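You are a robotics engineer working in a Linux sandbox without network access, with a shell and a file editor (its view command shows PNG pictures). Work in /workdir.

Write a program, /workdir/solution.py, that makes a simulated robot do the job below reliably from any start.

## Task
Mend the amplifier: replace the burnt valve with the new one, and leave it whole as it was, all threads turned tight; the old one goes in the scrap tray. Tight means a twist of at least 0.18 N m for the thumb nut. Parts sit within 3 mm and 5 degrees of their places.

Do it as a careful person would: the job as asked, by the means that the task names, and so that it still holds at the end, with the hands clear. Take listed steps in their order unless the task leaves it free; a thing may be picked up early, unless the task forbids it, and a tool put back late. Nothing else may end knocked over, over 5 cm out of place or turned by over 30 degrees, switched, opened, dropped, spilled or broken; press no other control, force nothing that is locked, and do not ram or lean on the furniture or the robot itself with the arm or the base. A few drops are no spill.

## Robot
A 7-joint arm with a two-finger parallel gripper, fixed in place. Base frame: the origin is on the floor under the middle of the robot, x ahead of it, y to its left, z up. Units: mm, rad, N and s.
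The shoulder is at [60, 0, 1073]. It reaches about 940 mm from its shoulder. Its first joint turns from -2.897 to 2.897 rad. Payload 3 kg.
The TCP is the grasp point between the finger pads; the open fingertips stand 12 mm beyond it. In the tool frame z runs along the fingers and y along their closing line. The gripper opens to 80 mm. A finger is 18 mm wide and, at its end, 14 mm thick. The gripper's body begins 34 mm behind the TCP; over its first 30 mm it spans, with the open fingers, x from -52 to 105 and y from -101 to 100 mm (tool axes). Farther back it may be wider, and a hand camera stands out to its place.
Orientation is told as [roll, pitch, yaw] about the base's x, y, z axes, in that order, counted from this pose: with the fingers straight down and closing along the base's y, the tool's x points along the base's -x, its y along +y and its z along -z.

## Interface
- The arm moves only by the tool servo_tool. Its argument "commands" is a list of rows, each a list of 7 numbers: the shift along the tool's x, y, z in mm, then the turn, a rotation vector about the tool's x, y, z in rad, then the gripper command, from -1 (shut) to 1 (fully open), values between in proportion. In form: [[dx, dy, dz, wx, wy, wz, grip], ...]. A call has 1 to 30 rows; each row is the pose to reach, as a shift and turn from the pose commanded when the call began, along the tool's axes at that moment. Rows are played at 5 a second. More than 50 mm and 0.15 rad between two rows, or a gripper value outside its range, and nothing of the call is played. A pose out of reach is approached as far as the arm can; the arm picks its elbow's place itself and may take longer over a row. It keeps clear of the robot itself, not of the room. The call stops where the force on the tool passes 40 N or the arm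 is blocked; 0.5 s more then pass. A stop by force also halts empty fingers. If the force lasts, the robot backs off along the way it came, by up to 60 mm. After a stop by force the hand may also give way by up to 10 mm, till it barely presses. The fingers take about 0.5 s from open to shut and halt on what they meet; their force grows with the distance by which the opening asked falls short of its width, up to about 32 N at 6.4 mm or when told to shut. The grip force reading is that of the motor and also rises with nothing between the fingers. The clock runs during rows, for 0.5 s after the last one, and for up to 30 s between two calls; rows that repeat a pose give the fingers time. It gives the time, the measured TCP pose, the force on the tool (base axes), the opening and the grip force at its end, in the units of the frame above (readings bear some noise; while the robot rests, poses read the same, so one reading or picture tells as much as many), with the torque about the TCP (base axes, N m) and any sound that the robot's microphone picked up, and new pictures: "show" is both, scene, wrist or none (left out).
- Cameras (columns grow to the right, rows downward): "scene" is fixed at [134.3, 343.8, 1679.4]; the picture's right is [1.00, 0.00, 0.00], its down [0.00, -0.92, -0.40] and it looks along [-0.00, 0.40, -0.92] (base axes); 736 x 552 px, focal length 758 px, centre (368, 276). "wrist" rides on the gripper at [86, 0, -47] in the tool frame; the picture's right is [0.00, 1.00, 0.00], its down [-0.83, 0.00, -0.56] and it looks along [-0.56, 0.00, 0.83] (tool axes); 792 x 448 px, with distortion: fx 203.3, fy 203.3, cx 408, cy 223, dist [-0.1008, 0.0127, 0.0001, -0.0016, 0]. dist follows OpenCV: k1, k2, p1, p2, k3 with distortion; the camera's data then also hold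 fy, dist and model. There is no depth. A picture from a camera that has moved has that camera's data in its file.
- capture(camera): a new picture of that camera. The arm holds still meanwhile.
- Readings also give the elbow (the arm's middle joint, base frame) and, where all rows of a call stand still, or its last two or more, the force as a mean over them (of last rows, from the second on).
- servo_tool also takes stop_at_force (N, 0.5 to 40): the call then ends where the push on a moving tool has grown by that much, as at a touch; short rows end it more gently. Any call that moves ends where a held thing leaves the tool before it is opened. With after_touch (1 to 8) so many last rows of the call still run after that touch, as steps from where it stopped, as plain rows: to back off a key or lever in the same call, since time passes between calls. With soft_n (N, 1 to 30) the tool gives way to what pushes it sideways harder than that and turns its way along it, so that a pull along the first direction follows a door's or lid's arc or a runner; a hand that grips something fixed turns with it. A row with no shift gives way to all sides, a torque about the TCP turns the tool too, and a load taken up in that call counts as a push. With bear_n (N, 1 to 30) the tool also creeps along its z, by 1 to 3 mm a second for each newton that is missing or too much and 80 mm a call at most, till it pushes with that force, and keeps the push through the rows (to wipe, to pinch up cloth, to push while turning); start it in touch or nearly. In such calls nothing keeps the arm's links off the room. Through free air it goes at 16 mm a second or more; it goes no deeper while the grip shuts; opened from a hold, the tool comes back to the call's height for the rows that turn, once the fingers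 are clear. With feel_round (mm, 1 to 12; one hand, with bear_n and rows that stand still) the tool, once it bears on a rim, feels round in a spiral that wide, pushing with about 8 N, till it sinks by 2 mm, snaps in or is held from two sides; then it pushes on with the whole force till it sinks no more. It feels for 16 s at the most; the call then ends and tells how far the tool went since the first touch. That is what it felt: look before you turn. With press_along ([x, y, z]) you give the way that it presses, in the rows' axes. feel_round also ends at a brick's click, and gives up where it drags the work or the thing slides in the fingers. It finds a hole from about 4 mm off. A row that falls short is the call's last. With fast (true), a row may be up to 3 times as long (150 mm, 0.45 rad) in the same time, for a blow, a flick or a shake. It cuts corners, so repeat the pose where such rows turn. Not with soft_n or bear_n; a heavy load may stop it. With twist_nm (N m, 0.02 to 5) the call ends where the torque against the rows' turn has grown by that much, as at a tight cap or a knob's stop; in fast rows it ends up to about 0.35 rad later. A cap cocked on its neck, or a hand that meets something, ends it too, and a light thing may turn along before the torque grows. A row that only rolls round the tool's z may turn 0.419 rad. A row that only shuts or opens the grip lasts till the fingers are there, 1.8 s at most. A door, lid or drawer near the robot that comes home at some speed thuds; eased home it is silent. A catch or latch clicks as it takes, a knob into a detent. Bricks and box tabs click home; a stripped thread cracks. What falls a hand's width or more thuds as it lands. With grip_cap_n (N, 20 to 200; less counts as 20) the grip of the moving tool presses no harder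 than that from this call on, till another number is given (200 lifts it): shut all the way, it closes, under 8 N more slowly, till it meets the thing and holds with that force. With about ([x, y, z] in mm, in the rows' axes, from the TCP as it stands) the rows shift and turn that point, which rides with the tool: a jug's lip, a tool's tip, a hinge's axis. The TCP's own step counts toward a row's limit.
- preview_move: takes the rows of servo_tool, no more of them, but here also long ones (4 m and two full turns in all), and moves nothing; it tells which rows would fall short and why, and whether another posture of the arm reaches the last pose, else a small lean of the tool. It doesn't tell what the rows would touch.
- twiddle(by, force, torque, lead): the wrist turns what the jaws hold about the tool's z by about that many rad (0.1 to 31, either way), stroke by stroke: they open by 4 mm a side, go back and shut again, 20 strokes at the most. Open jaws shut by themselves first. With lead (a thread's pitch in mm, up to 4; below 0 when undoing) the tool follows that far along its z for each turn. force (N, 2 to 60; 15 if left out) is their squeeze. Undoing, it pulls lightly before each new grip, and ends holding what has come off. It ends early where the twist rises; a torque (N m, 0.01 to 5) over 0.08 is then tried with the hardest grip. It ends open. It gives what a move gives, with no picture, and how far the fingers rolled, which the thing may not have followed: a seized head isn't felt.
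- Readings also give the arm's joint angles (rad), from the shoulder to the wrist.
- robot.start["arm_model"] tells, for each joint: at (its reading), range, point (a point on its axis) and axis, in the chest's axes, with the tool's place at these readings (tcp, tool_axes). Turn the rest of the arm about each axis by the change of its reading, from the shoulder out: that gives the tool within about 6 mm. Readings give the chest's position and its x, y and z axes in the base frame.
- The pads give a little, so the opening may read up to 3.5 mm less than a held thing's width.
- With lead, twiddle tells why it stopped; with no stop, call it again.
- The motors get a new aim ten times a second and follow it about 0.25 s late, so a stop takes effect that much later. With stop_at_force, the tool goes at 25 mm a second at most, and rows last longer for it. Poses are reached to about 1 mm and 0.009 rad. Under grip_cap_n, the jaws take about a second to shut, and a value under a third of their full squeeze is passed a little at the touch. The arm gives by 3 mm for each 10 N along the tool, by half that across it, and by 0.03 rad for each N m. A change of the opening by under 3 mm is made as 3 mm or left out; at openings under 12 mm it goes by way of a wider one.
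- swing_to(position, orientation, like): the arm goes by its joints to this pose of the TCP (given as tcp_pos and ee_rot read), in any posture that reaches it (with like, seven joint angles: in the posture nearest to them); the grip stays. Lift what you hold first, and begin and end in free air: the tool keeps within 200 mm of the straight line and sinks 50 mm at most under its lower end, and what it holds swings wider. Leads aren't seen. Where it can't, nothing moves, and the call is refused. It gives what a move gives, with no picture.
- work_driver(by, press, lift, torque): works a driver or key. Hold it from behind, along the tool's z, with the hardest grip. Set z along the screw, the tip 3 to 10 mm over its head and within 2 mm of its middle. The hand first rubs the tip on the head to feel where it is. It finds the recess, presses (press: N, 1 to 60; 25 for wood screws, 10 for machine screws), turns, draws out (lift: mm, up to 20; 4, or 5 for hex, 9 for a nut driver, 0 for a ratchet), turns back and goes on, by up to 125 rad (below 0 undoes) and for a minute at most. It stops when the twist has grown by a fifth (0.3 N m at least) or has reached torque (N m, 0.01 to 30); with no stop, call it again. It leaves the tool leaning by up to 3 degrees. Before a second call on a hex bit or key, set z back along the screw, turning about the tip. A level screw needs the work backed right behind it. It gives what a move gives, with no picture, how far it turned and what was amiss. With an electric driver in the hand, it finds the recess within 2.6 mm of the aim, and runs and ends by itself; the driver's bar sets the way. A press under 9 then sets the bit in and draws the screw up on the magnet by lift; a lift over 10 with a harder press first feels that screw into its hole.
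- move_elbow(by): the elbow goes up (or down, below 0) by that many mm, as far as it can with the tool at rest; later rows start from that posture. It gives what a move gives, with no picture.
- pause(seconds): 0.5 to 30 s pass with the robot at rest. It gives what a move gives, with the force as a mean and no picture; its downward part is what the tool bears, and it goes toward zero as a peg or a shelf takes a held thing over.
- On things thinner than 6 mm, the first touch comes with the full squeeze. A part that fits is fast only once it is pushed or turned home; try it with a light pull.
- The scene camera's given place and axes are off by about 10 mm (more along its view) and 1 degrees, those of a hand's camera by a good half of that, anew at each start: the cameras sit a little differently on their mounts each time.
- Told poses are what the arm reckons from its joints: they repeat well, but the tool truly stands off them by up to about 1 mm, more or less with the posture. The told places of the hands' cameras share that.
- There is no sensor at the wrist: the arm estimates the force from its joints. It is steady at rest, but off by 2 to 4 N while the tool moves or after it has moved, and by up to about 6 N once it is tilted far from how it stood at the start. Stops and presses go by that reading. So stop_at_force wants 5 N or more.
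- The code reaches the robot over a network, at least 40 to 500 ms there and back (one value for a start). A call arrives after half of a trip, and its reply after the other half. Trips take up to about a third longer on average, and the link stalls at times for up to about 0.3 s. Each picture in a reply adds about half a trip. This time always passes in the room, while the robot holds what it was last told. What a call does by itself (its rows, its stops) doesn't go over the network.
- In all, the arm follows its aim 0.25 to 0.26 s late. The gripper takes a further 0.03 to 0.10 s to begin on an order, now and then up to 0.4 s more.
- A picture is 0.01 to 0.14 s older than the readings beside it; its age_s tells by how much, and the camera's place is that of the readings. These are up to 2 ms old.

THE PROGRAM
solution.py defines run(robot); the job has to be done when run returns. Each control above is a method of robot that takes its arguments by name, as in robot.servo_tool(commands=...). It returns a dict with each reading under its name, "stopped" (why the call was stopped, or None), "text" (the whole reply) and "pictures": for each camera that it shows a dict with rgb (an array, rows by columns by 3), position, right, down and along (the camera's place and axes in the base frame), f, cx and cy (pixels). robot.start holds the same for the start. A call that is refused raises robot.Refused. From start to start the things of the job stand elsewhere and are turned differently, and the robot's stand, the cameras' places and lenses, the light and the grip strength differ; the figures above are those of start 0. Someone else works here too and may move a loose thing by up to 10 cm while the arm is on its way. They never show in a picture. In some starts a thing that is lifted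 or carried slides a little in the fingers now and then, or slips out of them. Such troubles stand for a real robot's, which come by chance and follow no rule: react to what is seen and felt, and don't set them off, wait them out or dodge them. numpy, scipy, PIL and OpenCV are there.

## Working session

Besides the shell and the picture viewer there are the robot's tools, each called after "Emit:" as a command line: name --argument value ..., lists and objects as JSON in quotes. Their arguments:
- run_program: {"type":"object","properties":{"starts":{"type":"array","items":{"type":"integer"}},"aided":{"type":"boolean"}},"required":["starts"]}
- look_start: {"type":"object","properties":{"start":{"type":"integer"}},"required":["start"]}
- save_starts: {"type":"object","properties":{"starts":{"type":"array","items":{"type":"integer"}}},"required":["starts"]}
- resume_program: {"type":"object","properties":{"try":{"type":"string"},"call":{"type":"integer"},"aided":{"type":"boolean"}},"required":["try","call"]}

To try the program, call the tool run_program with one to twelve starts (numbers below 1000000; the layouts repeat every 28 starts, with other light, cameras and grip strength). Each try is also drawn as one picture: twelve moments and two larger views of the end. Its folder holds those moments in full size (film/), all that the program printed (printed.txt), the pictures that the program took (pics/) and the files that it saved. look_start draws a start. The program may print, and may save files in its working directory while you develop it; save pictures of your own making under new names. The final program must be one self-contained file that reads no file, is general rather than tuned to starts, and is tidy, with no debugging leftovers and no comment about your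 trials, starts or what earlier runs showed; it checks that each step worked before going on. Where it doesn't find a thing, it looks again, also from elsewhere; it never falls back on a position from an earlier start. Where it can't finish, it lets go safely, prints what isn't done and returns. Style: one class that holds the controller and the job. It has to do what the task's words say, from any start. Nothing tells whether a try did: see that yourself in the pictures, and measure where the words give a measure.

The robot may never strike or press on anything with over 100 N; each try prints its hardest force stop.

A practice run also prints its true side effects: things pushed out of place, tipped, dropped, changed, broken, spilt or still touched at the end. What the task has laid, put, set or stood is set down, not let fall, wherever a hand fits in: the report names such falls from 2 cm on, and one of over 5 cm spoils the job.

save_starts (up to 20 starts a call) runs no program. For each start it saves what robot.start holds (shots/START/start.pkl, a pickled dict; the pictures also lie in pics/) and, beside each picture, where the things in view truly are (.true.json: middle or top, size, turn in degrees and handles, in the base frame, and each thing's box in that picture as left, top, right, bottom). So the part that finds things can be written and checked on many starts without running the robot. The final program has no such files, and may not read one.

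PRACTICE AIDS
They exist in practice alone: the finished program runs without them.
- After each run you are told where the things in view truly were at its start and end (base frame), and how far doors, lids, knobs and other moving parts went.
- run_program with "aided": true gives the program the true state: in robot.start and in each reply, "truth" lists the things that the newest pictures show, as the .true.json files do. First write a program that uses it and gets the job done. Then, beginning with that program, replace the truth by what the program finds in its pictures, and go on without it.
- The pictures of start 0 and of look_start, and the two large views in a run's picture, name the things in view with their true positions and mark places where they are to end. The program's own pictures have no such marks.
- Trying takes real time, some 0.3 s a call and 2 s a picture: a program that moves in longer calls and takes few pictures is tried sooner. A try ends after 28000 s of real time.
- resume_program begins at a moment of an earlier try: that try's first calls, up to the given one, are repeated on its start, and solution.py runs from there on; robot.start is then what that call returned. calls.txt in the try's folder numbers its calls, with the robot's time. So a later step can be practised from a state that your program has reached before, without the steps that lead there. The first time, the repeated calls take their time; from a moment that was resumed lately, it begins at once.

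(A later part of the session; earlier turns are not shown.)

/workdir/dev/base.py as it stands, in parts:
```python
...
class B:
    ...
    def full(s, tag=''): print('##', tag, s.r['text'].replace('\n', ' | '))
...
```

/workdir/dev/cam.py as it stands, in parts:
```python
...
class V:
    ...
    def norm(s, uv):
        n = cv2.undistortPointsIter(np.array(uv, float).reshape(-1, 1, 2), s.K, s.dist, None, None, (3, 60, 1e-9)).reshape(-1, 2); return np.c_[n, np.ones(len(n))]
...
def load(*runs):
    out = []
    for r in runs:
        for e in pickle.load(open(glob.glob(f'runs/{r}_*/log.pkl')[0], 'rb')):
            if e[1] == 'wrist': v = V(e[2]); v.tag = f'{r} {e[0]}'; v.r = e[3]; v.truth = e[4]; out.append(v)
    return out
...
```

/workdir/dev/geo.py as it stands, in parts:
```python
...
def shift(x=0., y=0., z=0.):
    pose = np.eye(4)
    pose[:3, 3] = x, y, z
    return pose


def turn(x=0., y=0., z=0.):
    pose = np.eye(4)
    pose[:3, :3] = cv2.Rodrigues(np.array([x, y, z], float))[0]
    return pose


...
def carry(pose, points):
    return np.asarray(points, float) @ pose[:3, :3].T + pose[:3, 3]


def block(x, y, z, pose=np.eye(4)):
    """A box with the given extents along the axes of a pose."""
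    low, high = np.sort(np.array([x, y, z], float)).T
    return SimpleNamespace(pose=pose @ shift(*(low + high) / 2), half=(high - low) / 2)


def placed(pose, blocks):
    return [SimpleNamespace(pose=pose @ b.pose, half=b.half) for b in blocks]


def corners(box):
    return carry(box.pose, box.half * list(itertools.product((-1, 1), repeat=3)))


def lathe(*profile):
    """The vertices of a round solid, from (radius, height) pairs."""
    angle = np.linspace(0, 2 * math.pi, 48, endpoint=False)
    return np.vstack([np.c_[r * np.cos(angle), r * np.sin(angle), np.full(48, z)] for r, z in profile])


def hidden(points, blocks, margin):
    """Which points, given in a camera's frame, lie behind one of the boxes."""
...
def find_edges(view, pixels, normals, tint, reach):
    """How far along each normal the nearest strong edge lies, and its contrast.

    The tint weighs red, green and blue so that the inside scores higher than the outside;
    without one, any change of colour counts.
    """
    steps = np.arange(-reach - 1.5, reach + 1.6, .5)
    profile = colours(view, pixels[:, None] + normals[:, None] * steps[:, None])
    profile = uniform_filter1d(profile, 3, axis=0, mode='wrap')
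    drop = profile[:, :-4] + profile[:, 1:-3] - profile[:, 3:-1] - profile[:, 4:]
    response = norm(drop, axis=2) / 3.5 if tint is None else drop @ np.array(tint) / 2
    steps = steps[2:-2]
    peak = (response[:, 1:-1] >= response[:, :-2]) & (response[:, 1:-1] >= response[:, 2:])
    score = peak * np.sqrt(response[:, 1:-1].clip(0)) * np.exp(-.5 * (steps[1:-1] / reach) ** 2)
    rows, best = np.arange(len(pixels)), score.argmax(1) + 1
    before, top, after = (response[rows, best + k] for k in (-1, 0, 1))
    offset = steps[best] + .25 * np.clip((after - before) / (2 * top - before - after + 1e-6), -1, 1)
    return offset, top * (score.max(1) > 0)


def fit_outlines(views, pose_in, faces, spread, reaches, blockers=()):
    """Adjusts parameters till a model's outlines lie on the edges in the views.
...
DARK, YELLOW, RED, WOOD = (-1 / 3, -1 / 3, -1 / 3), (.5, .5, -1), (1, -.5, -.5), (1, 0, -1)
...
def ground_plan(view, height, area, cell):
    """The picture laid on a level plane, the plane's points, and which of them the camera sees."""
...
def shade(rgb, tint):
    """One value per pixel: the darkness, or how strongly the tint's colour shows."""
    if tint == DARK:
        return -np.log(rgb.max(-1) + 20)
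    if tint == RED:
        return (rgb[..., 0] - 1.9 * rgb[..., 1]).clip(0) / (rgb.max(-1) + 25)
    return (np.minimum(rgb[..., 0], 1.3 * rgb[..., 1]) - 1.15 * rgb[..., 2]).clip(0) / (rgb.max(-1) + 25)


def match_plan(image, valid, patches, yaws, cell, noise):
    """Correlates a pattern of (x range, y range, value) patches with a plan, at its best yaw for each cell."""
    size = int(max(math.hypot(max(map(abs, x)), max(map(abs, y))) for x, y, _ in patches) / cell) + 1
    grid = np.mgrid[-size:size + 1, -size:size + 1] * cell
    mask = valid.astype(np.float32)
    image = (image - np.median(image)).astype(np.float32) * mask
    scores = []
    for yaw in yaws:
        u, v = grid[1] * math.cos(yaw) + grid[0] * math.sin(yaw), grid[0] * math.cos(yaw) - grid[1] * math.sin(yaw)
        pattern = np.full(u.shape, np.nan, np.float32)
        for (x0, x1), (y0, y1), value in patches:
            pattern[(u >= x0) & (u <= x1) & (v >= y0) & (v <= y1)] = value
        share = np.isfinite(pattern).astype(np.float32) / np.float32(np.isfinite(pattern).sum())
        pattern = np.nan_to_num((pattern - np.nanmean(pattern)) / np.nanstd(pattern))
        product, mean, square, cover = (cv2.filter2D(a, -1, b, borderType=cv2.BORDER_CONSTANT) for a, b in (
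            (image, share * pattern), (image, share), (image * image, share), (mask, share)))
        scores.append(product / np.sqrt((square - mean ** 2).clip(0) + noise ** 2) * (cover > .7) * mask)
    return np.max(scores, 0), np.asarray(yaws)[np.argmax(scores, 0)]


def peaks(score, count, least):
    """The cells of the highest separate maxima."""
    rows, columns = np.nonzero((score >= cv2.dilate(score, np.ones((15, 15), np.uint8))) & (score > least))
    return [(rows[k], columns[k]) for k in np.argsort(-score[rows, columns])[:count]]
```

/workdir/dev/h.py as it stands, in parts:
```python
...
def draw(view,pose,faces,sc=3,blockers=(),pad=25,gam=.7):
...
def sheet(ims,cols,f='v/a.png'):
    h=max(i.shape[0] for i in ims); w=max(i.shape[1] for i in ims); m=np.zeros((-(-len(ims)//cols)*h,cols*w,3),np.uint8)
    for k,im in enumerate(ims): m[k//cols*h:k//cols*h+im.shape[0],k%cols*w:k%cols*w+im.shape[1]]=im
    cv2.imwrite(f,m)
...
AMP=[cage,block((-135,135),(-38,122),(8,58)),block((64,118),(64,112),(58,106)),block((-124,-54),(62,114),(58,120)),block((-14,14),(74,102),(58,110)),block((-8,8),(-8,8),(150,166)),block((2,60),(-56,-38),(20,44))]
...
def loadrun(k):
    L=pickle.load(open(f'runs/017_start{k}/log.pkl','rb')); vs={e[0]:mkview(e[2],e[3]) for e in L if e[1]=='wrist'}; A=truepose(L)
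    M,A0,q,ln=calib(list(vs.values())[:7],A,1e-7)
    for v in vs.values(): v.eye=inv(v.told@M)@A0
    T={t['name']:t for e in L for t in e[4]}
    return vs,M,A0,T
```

View /workdir/v/a.png

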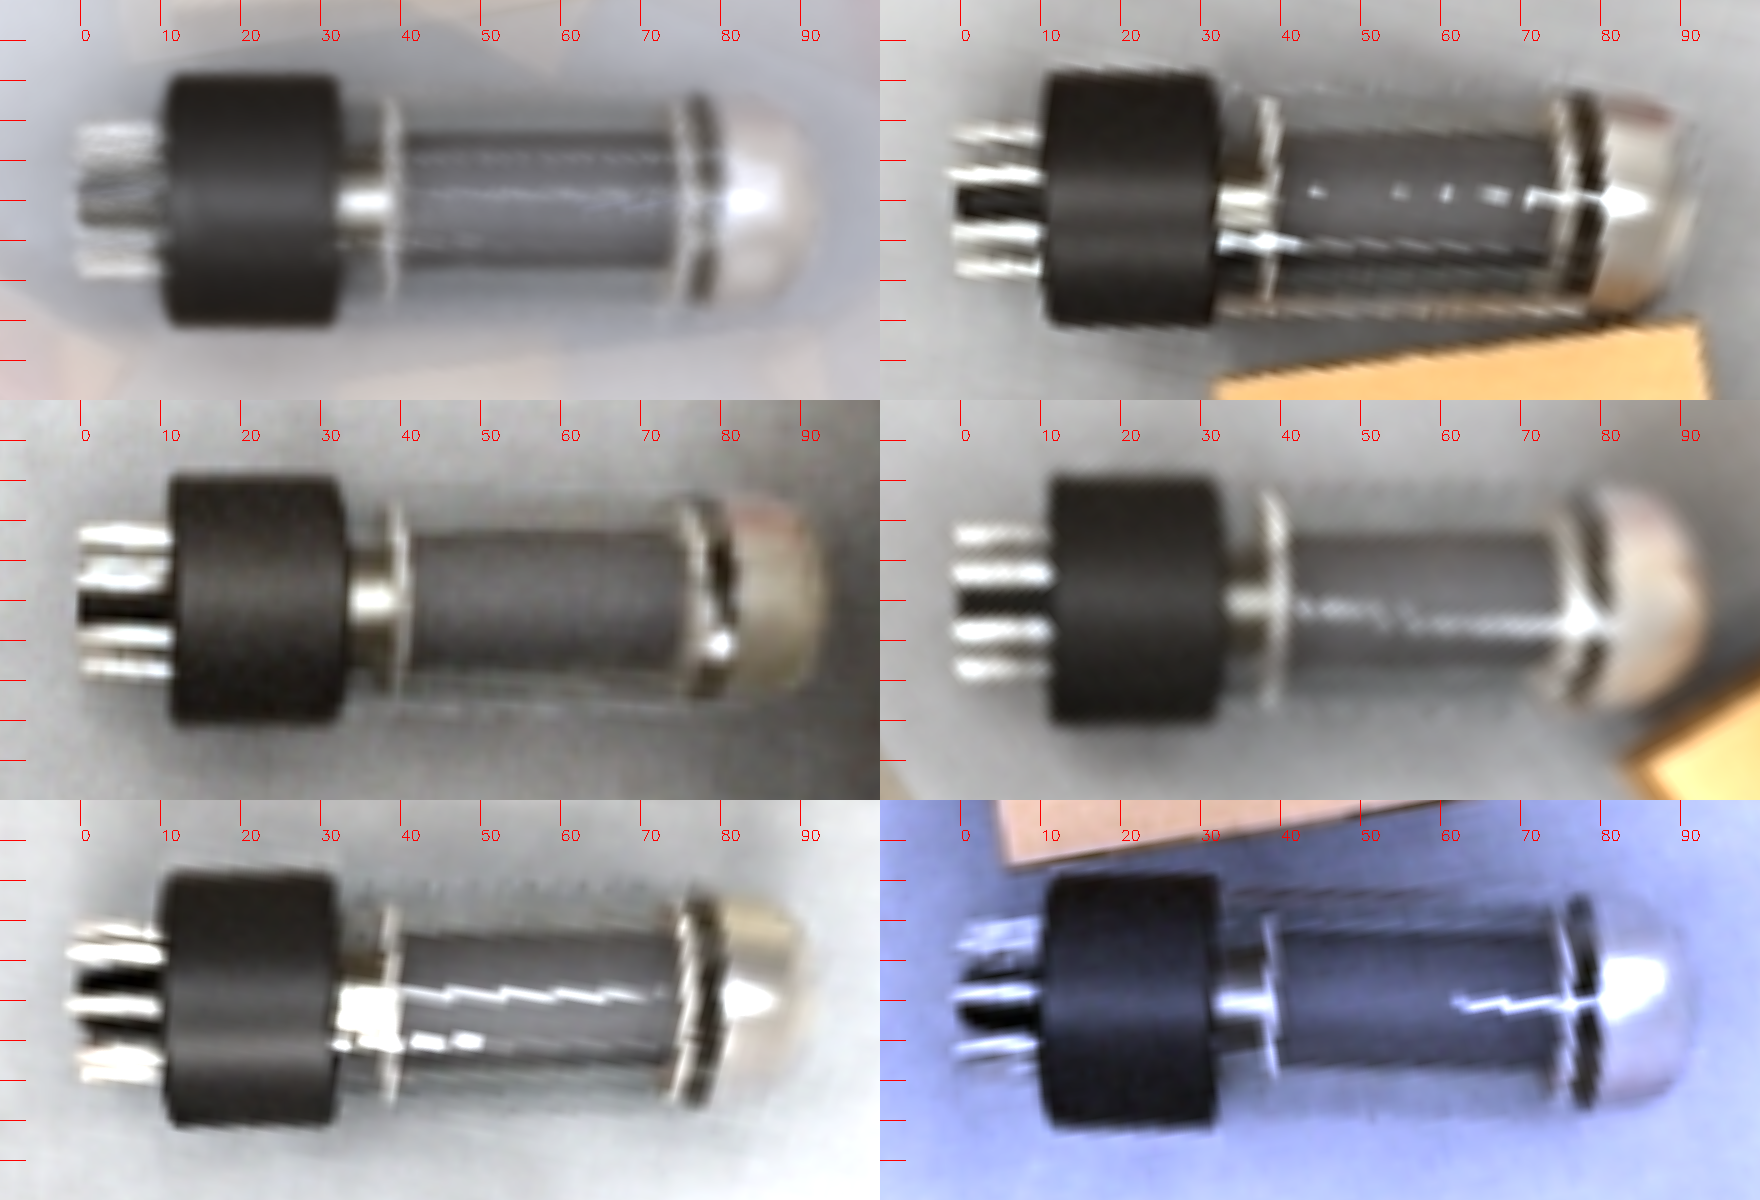

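```bash
cd /workdir && cat > dev/t9.py <<'E'
from h import *
import os
if not os.path.exists('dev/runs.pkl'): pickle.dump({k:loadrun(k) for k in K},open('dev/runs.pkl','wb'))
RUNS=pickle.load(open('dev/runs.pkl','rb'))
nan=np.nan
PARTS={'new valve':dict(tint=DARK,z=16,pat=[((-20,66),(-24,24),0),((-20,-10),(-11,11),nan),((-10,11),(-16,16),1),((11,18),(-14,14),nan),((18,52),(-14,14),.25),((18,52),(-8,8),.8),((52,70),(-14,14),nan)],yaws=np.radians(np.arange(0,360,10)),rest=turn(y=math.pi/2+.035)@shift(z=-21.5),faces=[(lathe((15.8,11),(15.8,32)),DARK),(lathe((8.5,40),(8.5,74)),DARK)],mid=45.5),
'scrap':dict(tint=RED,z=22,pat=[((-90,90),(-70,70),0),((-75,75),(-55,55),1)],yaws=np.radians(np.arange(0,180,7.5)),rest=shift(z=-22),faces=[(np.vstack([lathe((12,0),(15,30))+[a*60,b*40,0] for a in (-1,1) for b in (-1,1)]),RED)],mid=4),
'valve holder':dict(tint=WOOD,z=16,pat=[((-42,42),(-42,42),0),((-30,30),(-30,30),1),((-9,9),(-9,9),nan)],yaws=np.radians(np.arange(0,90,10)),rest=shift(z=-16),faces=[(corners(block((-30,30),(-30,30),(0,18))),WOOD)],mid=9)}
ims=[]
for name,p in PARTS.items():
  for k in K:
    vs,M,A0,T=RUNS[k]; t=T[name]; tv=carry(inv(A0),t.get('centre',t.get('top'))); line=f'{name} {k} {tv.round()}'
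    for tag in ('bench1','bench2','valve'):
        v=vs[tag]; t0=time.time()
        rgb,pts,valid=ground_plan(v,p['z'],((-200,480),(-240,200)),2)
        valid&=~hidden(carry(v.eye,pts.reshape(-1,3)),placed(v.eye,AMP),0).reshape(valid.shape)
        g=shade(rgb,p['tint']); g=(g-np.median(g[valid])).clip(-.1,.7)
        sc,yaw=match_plan(g,valid,p['pat'],p['yaws'],2,.08)
        out=[]
        for c in peaks(sc,4,.4):
            P=shift(*pts[c])@turn(z=yaw[c]); pose=lambda x: P@shift(*x[:3])@turn(z=x[3])@p['rest']
            x,q=fit_outlines([v],lambda x,v: v.eye@pose(x),p['faces'],[5,5,.3,.15],(6,4,2)); out.append((q*sc[c],q,sc[c],pose(x)))
        out.sort(key=lambda o:-o[0])
        if not out: line+=' | none'; continue
        line+=f' | q{out[0][1]:.2f} s{out[0][2]:.2f} nx{out[1][0] if len(out)>1 else 0:.2f} d {norm(carry(out[0][3],[0,0,p["mid"]])-tv):.1f}'
        if tag=='bench2' and k in (1,9,17,23): ims.append(draw(v,v.eye@out[0][3],p['faces'],3,pad=12))
    print(line)
sheet(ims,4)
E
python dev/t9.py
```

```text
new valve 1 [267. -75.  15.] | q0.65 s0.75 nx0.31 d 5.7 | q0.90 s0.71 nx0.29 d 1.7 | q0.95 s0.69 nx0.33 d 1.8
new valve 2 [  83. -108.   16.] | q0.93 s0.76 nx0.28 d 1.7 | q0.35 s0.65 nx0.16 d 300.6 | q0.36 s0.69 nx0.25 d 301.1
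new valve 3 [ 288. -150.   14.] | q0.33 s0.81 nx0.25 d 196.5 | q0.88 s0.79 nx0.22 d 1.2 | q0.87 s0.74 nx0.11 d 0.9
new valve 5 [  98. -117.   15.] | q0.82 s0.77 nx0.32 d 0.9 | q0.73 s0.76 nx0.19 d 2.0 | q1.00 s0.74 nx0.23 d 0.9
new valve 9 [190. -99.  17.] | q0.57 s0.71 nx0.35 d 2.8 | q0.53 s0.67 nx0.29 d 6.8 | q0.61 s0.68 nx0.30 d 6.4
new valve 12 [-16. -92.  16.] | q1.00 s0.77 nx0.25 d 1.1 | q0.39 s0.67 nx0.21 d 377.4 | q0.93 s0.67 nx0.23 d 1.0
new valve 13 [ 217. -107.   14.] | q0.45 s0.71 nx0.30 d 9.0 | q0.79 s0.72 nx0.30 d 2.4 | q0.32 s0.75 nx0.23 d 213.2
new valve 15 [ -48. -100.   16.] | q0.89 s0.78 nx0.32 d 1.3 | q0.70 s0.76 nx0.29 d 2.1 | q0.99 s0.83 nx0.19 d 1.5
new valve 17 [223.   3.  16.] | q0.42 s0.81 nx0.24 d 8.1 | q0.33 s0.71 nx0.22 d 241.5 | q0.64 s0.75 nx0.07 d 3.2
new valve 19 [ 341. -107.   16.] | q0.35 s0.80 nx0.28 d 150.8 | q0.55 s0.70 nx0.20 d 7.4 | q0.43 s0.67 nx0.20 d 216.8
new valve 21 [ 321. -176.   15.] | q0.47 s0.74 nx0.33 d 43.6 | q0.88 s0.77 nx0.09 d 1.3 | q0.85 s0.71 nx0.23 d 2.3
new valve 23 [303.  25.  16.] | q0.41 s0.74 nx0.28 d 118.6 | q0.40 s0.70 nx0.17 d 142.9 | q0.25 s0.68 nx0.16 d 140.5
scrap 1 [255.  48.   4.] | q0.86 s0.72 nx0.00 d 2.2 | q0.82 s0.77 nx0.22 d 1.3 | q0.78 s0.77 nx0.20 d 1.2
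scrap 2 [257.  47.   5.] | q0.74 s0.71 nx0.00 d 0.8 | q0.82 s0.78 nx0.20 d 1.0 | q0.76 s0.70 nx0.00 d 1.0
scrap 3 [254.  46.   3.] | q0.84 s0.75 nx0.00 d 4.6 | q0.83 s0.81 nx0.22 d 2.4 | q0.93 s0.77 nx0.19 d 2.8
scrap 5 [255.  47.   4.] | q0.84 s0.76 nx0.00 d 1.6 | q0.83 s0.82 nx0.17 d 0.3 | q0.91 s0.75 nx0.00 d 1.5
scrap 9 [256.  47.   6.] | q0.88 s0.70 nx0.19 d 2.0 | q0.81 s0.75 nx0.19 d 1.8 | q0.78 s0.73 nx0.19 d 1.9
scrap 12 [255.  46.   5.] | q0.78 s0.73 nx0.00 d 2.2 | q0.83 s0.80 nx0.21 d 1.3 | q0.65 s0.71 nx0.00 d 2.0
scrap 13 [256.  46.   3.] | q0.81 s0.64 nx0.19 d 1.8 | q0.83 s0.68 nx0.22 d 1.1 | q0.82 s0.67 nx0.19 d 1.5
scrap 15 [254.  48.   5.] | q0.84 s0.71 nx0.20 d 3.5 | q0.82 s0.78 nx0.23 d 2.4 | q0.53 s0.69 nx0.00 d 17.0
scrap 17 [  80. -124.    5.] | q0.99 s0.59 nx0.00 d 2.1 | q0.94 s0.71 nx0.31 d 2.9 | none
scrap 19 [255.  50.   5.] | q0.74 s0.75 nx0.16 d 4.0 | q0.82 s0.81 nx0.20 d 2.6 | q0.82 s0.78 nx0.21 d 2.5
scrap 21 [256.  46.   4.] | q0.84 s0.69 nx0.19 d 1.6 | q0.81 s0.76 nx0.21 d 1.1 | q0.92 s0.59 nx0.22 d 1.9
scrap 23 [321. 120.   5.] | q0.83 s0.68 nx0.00 d 1.7 | q0.80 s0.75 nx0.20 d 1.9 | q0.79 s0.81 nx0.00 d 3.1
valve holder 1 [ 237. -119.    9.] | q0.91 s0.73 nx0.00 d 1.3 | q1.00 s0.84 nx0.00 d 1.2 | q1.00 s0.86 nx0.00 d 1.4
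valve holder 2 [221. -98.  10.] | q0.98 s0.82 nx0.00 d 1.3 | q1.00 s0.87 nx0.00 d 1.8 | q1.00 s0.84 nx0.00 d 1.5
valve holder 3 [219. -99.   8.] | q1.00 s0.81 nx0.00 d 2.3 | q0.98 s0.87 nx0.00 d 1.4 | q0.82 s0.86 nx0.00 d 1.4
valve holder 5 [221. -98.   9.] | q1.00 s0.83 nx0.00 d 0.1 | q1.00 s0.88 nx0.00 d 1.2 | q1.00 s0.87 nx0.00 d 0.2
valve holder 9 [ 184. -152.   11.] | q1.00 s0.82 nx0.00 d 2.0 | q1.00 s0.86 nx0.00 d 2.1 | q1.00 s0.88 nx0.00 d 2.2
valve holder 12 [220. -99.  10.] | q0.98 s0.82 nx0.00 d 1.1 | q1.00 s0.87 nx0.00 d 1.1 | q0.88 s0.78 nx0.00 d 0.9
valve holder 13 [271. -97.   8.] | q0.90 s0.70 nx0.00 d 1.5 | q1.00 s0.82 nx0.00 d 1.6 | q0.75 s0.83 nx0.00 d 1.4
valve holder 15 [219. -97.  10.] | q1.00 s0.81 nx0.00 d 2.1 | q1.00 s0.87 nx0.00 d 1.7 | q1.00 s0.74 nx0.00 d 2.6
valve holder 17 [222. -98.  10.] | q0.95 s0.84 nx0.00 d 1.8 | q1.00 s0.88 nx0.00 d 2.7 | q0.30 s0.51 nx0.05 d 29.9
valve holder 19 [ 288. -100.   10.] | q0.81 s0.68 nx0.00 d 3.3 | q1.00 s0.83 nx0.00 d 2.6 | q1.00 s0.83 nx0.00 d 2.5
valve holder 21 [ 255. -120.    9.] | q1.00 s0.75 nx0.00 d 1.2 | q1.00 s0.86 nx0.00 d 1.3 | q1.00 s0.82 nx0.00 d 1.7
valve holder 23 [274. -22.  10.] | q1.00 s0.74 nx0.00 d 1.4 | q1.00 s0.83 nx0.00 d 1.8 | q1.00 s0.81 nx0.00 d 2.6
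```

View /workdir/v/a.png

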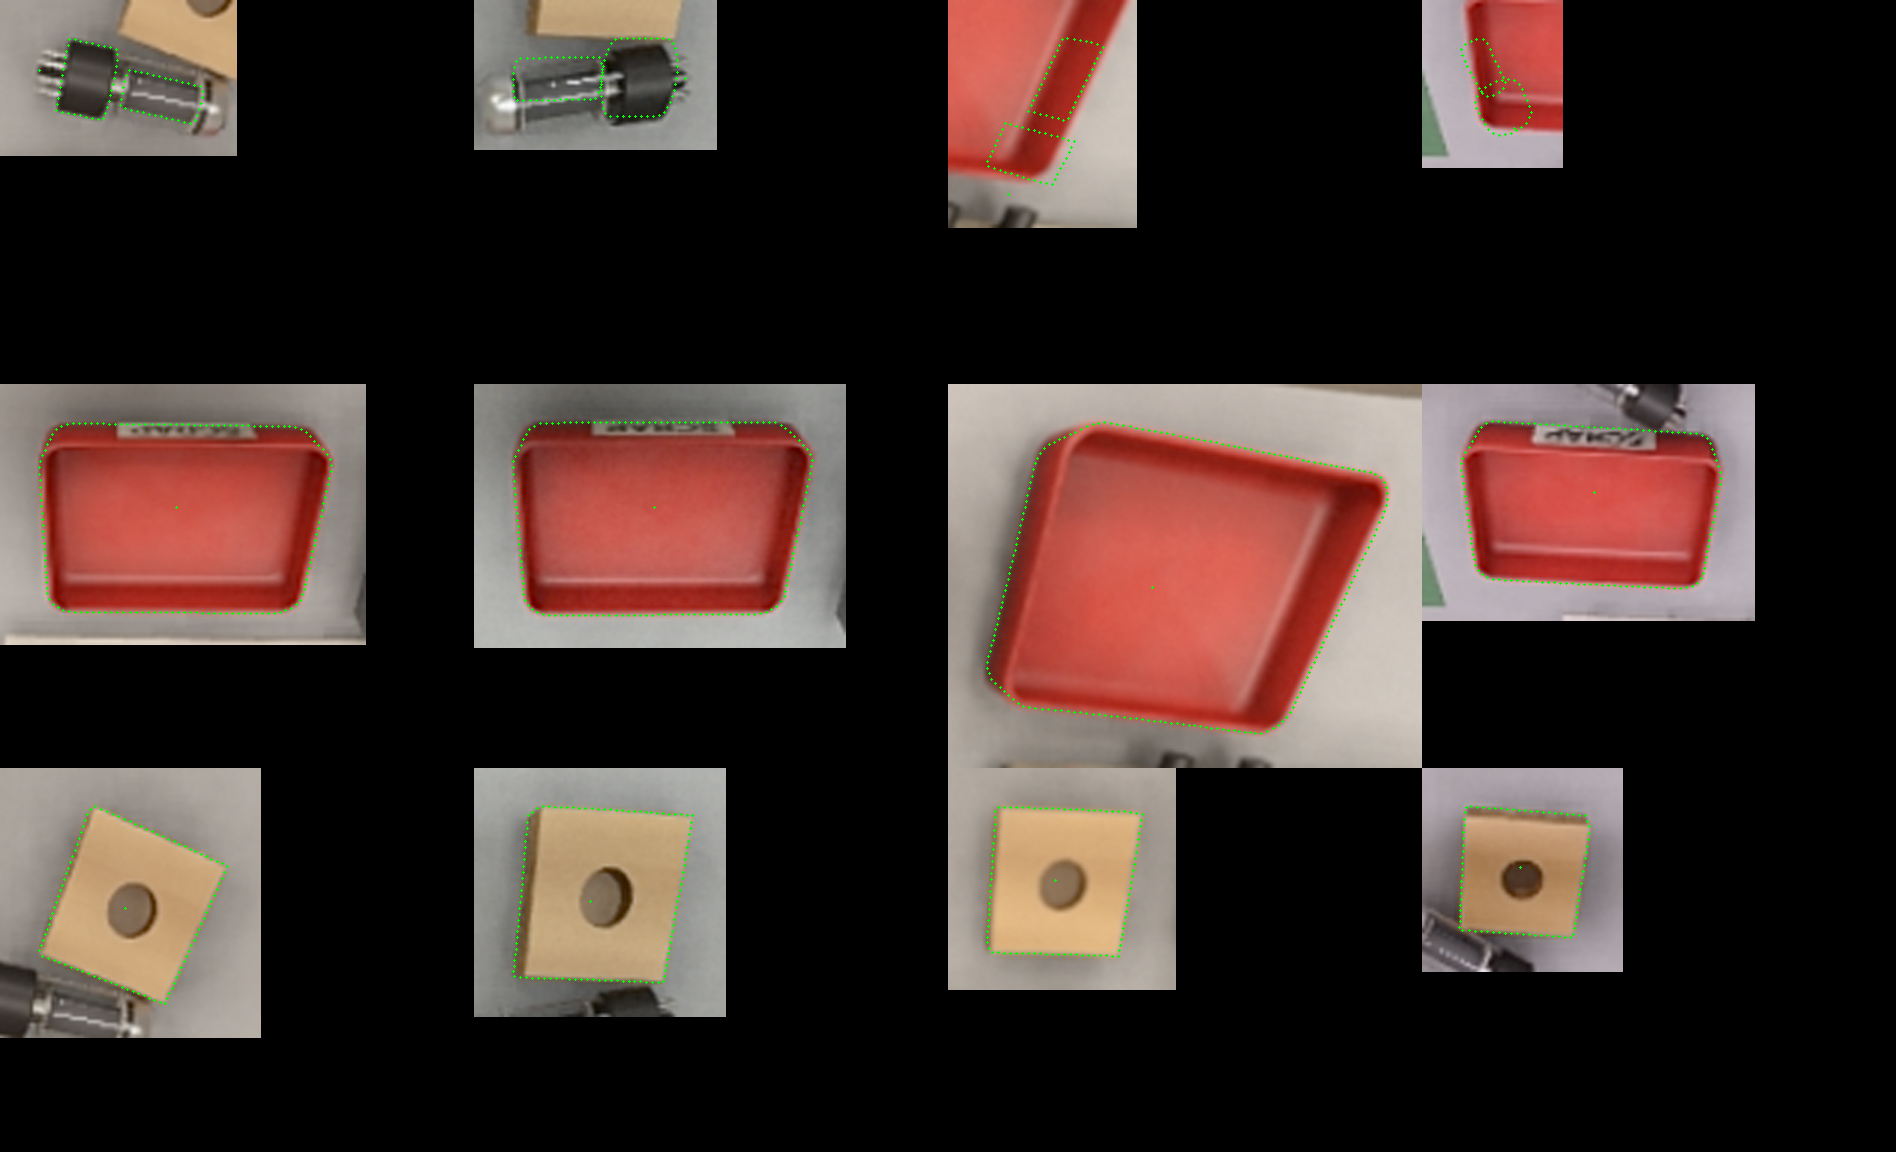

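```bash
cd /workdir && python - <<'E'
s=open('dev/geo.py').read()
a=s.index("def match_plan"); b=s.index("def peaks")
s=s[:a]+'''def slopes(image):
    return np.nan_to_num(np.stack(np.gradient(image), -1))


def match_plan(image, valid, patches, yaws, cell, noise):
    """Scores a pattern of (x range, y range, value) patches at every cell of a plan, by its values and
    by the direction of its edges. Returns the best score and its yaw for each cell."""
    def correlate(a, b):
        return cv2.filter2D(a.astype(np.float32), -1, b.astype(np.float32), borderType=cv2.BORDER_CONSTANT)

    size = int(max(math.hypot(max(map(abs, x)), max(map(abs, y))) for x, y, _ in patches) / cell) + 1
    grid = np.mgrid[-size:size + 1, -size:size + 1] * cell
    edges = slopes(np.where(valid, image, np.nan))
    edges /= norm(edges, axis=2, keepdims=True) + noise / 3
    image = (image - np.median(image[valid])).clip(-noise) * valid
    scores = []
    for yaw in yaws:
        u, v = grid[1] * math.cos(yaw) + grid[0] * math.sin(yaw), grid[0] * math.cos(yaw) - grid[1] * math.sin(yaw)
        pattern = np.full(u.shape, np.nan)
        for (x0, x1), (y0, y1), value in patches:
            pattern[(u >= x0) & (u <= x1) & (v >= y0) & (v <= y1)] = value
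        share, rim = np.isfinite(pattern) / np.isfinite(pattern).sum(), slopes(pattern)
        rim /= norm(rim, axis=2, keepdims=True) + .05
        pattern = np.nan_to_num((pattern - np.nanmean(pattern)) / np.nanstd(pattern))
        variance = correlate(image ** 2, share) - correlate(image, share) ** 2
        values = correlate(image, share * pattern) / np.sqrt(variance.clip(0) + noise ** 2)
        directions = sum(correlate(edges[..., k], rim[..., k]) for k in (0, 1)) / norm(rim, axis=2).sum()
        scores.append(np.sqrt(values.clip(0) * directions.clip(0)) * valid)
    return np.max(scores, 0), np.asarray(yaws)[np.argmax(scores, 0)]


'''+s[b:]
s=s.replace("""    steps = steps[2:-2]
""","""    level = uniform_filter1d(profile.max(2), 5, axis=1)[:, 2:-2] + 20 if tint == DARK else 1
    steps = steps[2:-2]
""").replace("np.sqrt(response[:, 1:-1].clip(0))","np.sqrt((response / level)[:, 1:-1].clip(0))")
open('dev/geo.py','w').write(s)
s=open('dev/t9.py').read()
s=s.replace("; g=(g-np.median(g[valid])).clip(-.1,.7)","").replace("pat=[((-20,66),(-24,24),0),((-20,-10),(-11,11),nan),((-10,11),(-16,16),1),((11,18),(-14,14),nan),((18,52),(-14,14),.25),((18,52),(-8,8),.8),((52,70),(-14,14),nan)],yaws=np.radians(np.arange(0,360,10)),rest=turn(y=math.pi/2+.035)@shift(z=-21.5)","pat=[((-40,34),(-22,22),0),((-10,34),(-14,14),.15),((-30,-8),(-16,16),1),((0,34),(-8.5,8.5),.5),((-7,0),(-8,8),nan)],yaws=np.radians(np.arange(0,360,6)),rest=turn(y=math.pi/2+.035)@shift(z=-40.5)").replace("[5,5,.3,.15],(6,4,2)","[5,5,.3,.15],(3,2,2) if name=='new valve' else (6,4,2)").replace("peaks(sc,4,.4)","peaks(sc,3,.3)")
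open('dev/t9.py','w').write(s)
E
time python dev/t9.py
```

```text
new valve 1 [267. -75.  15.] | q0.38 s0.67 nx0.19 d 132.5 | q0.88 s0.65 nx0.30 d 1.9 | q0.93 s0.63 nx0.13 d 1.9
new valve 2 [  83. -108.   16.] | q0.93 s0.72 nx0.20 d 1.7 | q0.59 s0.62 nx0.26 d 12.0 | q0.88 s0.70 nx0.21 d 1.8
new valve 3 [ 288. -150.   14.] | q0.33 s0.69 nx0.16 d 196.7 | q0.85 s0.78 nx0.23 d 1.7 | q0.85 s0.73 nx0.24 d 1.5
new valve 5 [  98. -117.   15.] | q0.82 s0.67 nx0.21 d 1.4 | q0.76 s0.59 nx0.18 d 1.8 | q1.00 s0.67 nx0.15 d 1.2
new valve 9 [190. -99.  17.] | q0.27 s0.68 nx0.18 d 197.2 | q0.79 s0.64 nx0.26 d 2.1 | q1.00 s0.68 nx0.25 d 1.9
new valve 12 [-16. -92.  16.] | q1.00 s0.75 nx0.19 d 1.0 | q0.54 s0.54 nx0.22 d 366.2 | q0.93 s0.70 nx0.21 d 0.8
new valve 13 [ 217. -107.   14.] | q0.57 s0.68 nx0.22 d 10.2 | q0.76 s0.74 nx0.26 d 2.4 | q0.87 s0.67 nx0.18 d 2.2
new valve 15 [ -48. -100.   16.] | q0.93 s0.69 nx0.23 d 1.2 | q0.51 s0.55 nx0.27 d 398.6 | q0.98 s0.75 nx0.23 d 1.2
new valve 17 [223.   3.  16.] | q0.65 s0.64 nx0.17 d 1.4 | q0.91 s0.70 nx0.17 d 1.2 | q0.72 s0.71 nx0.26 d 0.8
new valve 19 [ 341. -107.   16.] | q0.48 s0.57 nx0.18 d 10.8 | q0.76 s0.69 nx0.25 d 2.2 | q0.58 s0.69 nx0.29 d 2.9
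new valve 21 [ 321. -176.   15.] | q0.35 s0.68 nx0.23 d 217.3 | q0.84 s0.69 nx0.34 d 1.6 | q0.81 s0.67 nx0.22 d 2.4
new valve 23 [303.  25.  16.] | q0.62 s0.60 nx0.31 d 14.6 | q0.62 s0.53 nx0.25 d 16.2 | q0.52 s0.59 nx0.15 d 4.1
scrap 1 [255.  48.   4.] | q0.85 s0.56 nx0.16 d 2.3 | q0.82 s0.73 nx0.20 d 1.3 | q0.78 s0.75 nx0.19 d 1.2
scrap 2 [257.  47.   5.] | q0.75 s0.57 nx0.16 d 0.8 | q0.82 s0.71 nx0.18 d 1.0 | q0.33 s0.55 nx0.14 d 16.1
scrap 3 [254.  46.   3.] | q0.84 s0.60 nx0.17 d 4.7 | q0.83 s0.74 nx0.21 d 2.4 | q0.93 s0.74 nx0.18 d 2.9
scrap 5 [255.  47.   4.] | q0.79 s0.64 nx0.16 d 2.1 | q0.83 s0.77 nx0.16 d 0.3 | q0.45 s0.59 nx0.14 d 10.2
scrap 9 [256.  47.   6.] | q0.86 s0.57 nx0.16 d 2.1 | q0.81 s0.72 nx0.17 d 1.8 | q0.80 s0.68 nx0.20 d 1.9
scrap 12 [255.  46.   5.] | q0.78 s0.60 nx0.17 d 2.7 | q0.83 s0.72 nx0.20 d 1.3 | q0.65 s0.62 nx0.15 d 2.0
scrap 13 [256.  46.   3.] | q0.80 s0.54 nx0.16 d 1.6 | q0.82 s0.68 nx0.20 d 1.1 | q0.82 s0.63 nx0.18 d 1.5
scrap 15 [254.  48.   5.] | q0.85 s0.59 nx0.16 d 3.6 | q0.82 s0.71 nx0.21 d 2.4 | q0.53 s0.63 nx0.17 d 17.0
scrap 17 [  80. -124.    5.] | q0.99 s0.67 nx0.19 d 2.1 | q0.94 s0.64 nx0.28 d 2.9 | none
scrap 19 [255.  50.   5.] | q0.71 s0.62 nx0.17 d 3.8 | q0.82 s0.73 nx0.19 d 2.6 | q0.82 s0.71 nx0.20 d 2.4
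scrap 21 [256.  46.   4.] | q0.84 s0.56 nx0.16 d 1.6 | q0.81 s0.70 nx0.19 d 1.1 | q0.92 s0.57 nx0.18 d 1.9
scrap 23 [321. 120.   5.] | q0.82 s0.54 nx0.16 d 1.7 | q0.80 s0.64 nx0.18 d 1.9 | q0.79 s0.68 nx0.15 d 3.1
valve holder 1 [ 237. -119.    9.] | q0.89 s0.63 nx0.00 d 1.3 | q1.00 s0.75 nx0.00 d 1.2 | q1.00 s0.79 nx0.00 d 1.4
valve holder 2 [221. -98.  10.] | q0.98 s0.75 nx0.00 d 1.3 | q1.00 s0.83 nx0.00 d 1.8 | q1.00 s0.78 nx0.00 d 1.5
valve holder 3 [219. -99.   8.] | q1.00 s0.74 nx0.00 d 2.3 | q0.98 s0.84 nx0.00 d 1.4 | q0.82 s0.82 nx0.00 d 1.4
valve holder 5 [221. -98.   9.] | q1.00 s0.78 nx0.00 d 0.1 | q1.00 s0.84 nx0.00 d 1.2 | q1.00 s0.82 nx0.00 d 0.2
valve holder 9 [ 184. -152.   11.] | q1.00 s0.77 nx0.00 d 2.0 | q1.00 s0.82 nx0.00 d 2.1 | q1.00 s0.84 nx0.00 d 2.2
valve holder 12 [220. -99.  10.] | q0.98 s0.77 nx0.00 d 1.1 | q1.00 s0.83 nx0.00 d 1.1 | q0.88 s0.75 nx0.00 d 0.9
valve holder 13 [271. -97.   8.] | q0.90 s0.64 nx0.00 d 1.5 | q1.00 s0.76 nx0.00 d 1.6 | q0.75 s0.75 nx0.00 d 1.4
valve holder 15 [219. -97.  10.] | q1.00 s0.75 nx0.00 d 2.1 | q1.00 s0.83 nx0.00 d 1.7 | q1.00 s0.72 nx0.00 d 2.6
valve holder 17 [222. -98.  10.] | q0.95 s0.78 nx0.00 d 1.8 | q1.00 s0.84 nx0.00 d 2.7 | q1.00 s0.46 nx0.00 d 4.5
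valve holder 19 [ 288. -100.   10.] | q0.81 s0.57 nx0.00 d 3.3 | q1.00 s0.75 nx0.00 d 2.6 | q1.00 s0.73 nx0.00 d 2.5
valve holder 21 [ 255. -120.    9.] | q1.00 s0.66 nx0.00 d 1.2 | q1.00 s0.80 nx0.00 d 1.3 | q1.00 s0.71 nx0.00 d 1.7
valve holder 23 [274. -22.  10.] | q1.00 s0.65 nx0.00 d 1.4 | q1.00 s0.75 nx0.00 d 1.8 | q1.00 s0.71 nx0.00 d 2.6
real	2m8.236s
user	2m35.282s
sys	0m2.550s
```

```bash
cd /workdir && sed -i 's/return -np.log(rgb.max(-1) + 20)/return -np.log(2 * rgb.max(-1) - rgb.min(-1) + 20)/' dev/geo.py && python - <<'E'
s=open('dev/t9.py').read()
s=s.replace("for name,p in PARTS.items():","for name,p in list(PARTS.items())[:1]:").replace("if tag=='bench2' and k in (1,9,17,23)","if tag!='bench1' and k in (13,17,19,23)").replace("p['faces'],3,pad=12","p['faces'],4,pad=16")
open('dev/t9.py','w').write(s)
E
time python dev/t9.py
```

```text
new valve 1 [267. -75.  15.] | q0.57 s0.52 nx0.24 d 62.4 | q0.88 s0.66 nx0.30 d 1.9 | q0.93 s0.63 nx0.13 d 1.9
new valve 2 [  83. -108.   16.] | q0.93 s0.71 nx0.26 d 1.7 | q0.53 s0.62 nx0.17 d 11.9 | q0.88 s0.69 nx0.21 d 1.8
new valve 3 [ 288. -150.   14.] | q0.47 s0.51 nx0.18 d 12.4 | q0.85 s0.78 nx0.22 d 1.7 | q0.85 s0.73 nx0.25 d 1.5
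new valve 5 [  98. -117.   15.] | q0.82 s0.67 nx0.16 d 1.4 | q0.76 s0.60 nx0.17 d 1.8 | q1.00 s0.66 nx0.29 d 1.2
new valve 9 [190. -99.  17.] | q0.76 s0.57 nx0.20 d 1.1 | q0.79 s0.62 nx0.12 d 2.1 | q1.00 s0.68 nx0.25 d 1.9
new valve 12 [-16. -92.  16.] | q1.00 s0.75 nx0.22 d 1.0 | q0.47 s0.48 nx0.13 d 11.5 | q0.93 s0.70 nx0.27 d 0.8
new valve 13 [ 217. -107.   14.] | q0.57 s0.68 nx0.16 d 10.2 | q0.76 s0.73 nx0.26 d 2.4 | q0.87 s0.65 nx0.24 d 2.2
new valve 15 [ -48. -100.   16.] | q0.93 s0.69 nx0.20 d 1.2 | q0.50 s0.53 nx0.18 d 1.2 | q0.98 s0.75 nx0.23 d 1.2
new valve 17 [223.   3.  16.] | q0.65 s0.64 nx0.27 d 1.4 | q0.91 s0.69 nx0.24 d 1.2 | q0.72 s0.71 nx0.18 d 0.8
new valve 19 [ 341. -107.   16.] | q0.48 s0.57 nx0.14 d 10.8 | q0.76 s0.69 nx0.25 d 2.2 | q0.58 s0.69 nx0.24 d 2.9
new valve 21 [ 321. -176.   15.] | q0.58 s0.57 nx0.19 d 49.6 | q0.84 s0.69 nx0.34 d 1.6 | q0.81 s0.68 nx0.27 d 2.4
new valve 23 [303.  25.  16.] | q0.62 s0.60 nx0.28 d 14.6 | q0.62 s0.53 nx0.28 d 16.2 | q0.52 s0.60 nx0.24 d 4.1
real	1m3.436s
user	1m11.306s
sys	0m1.786s
```

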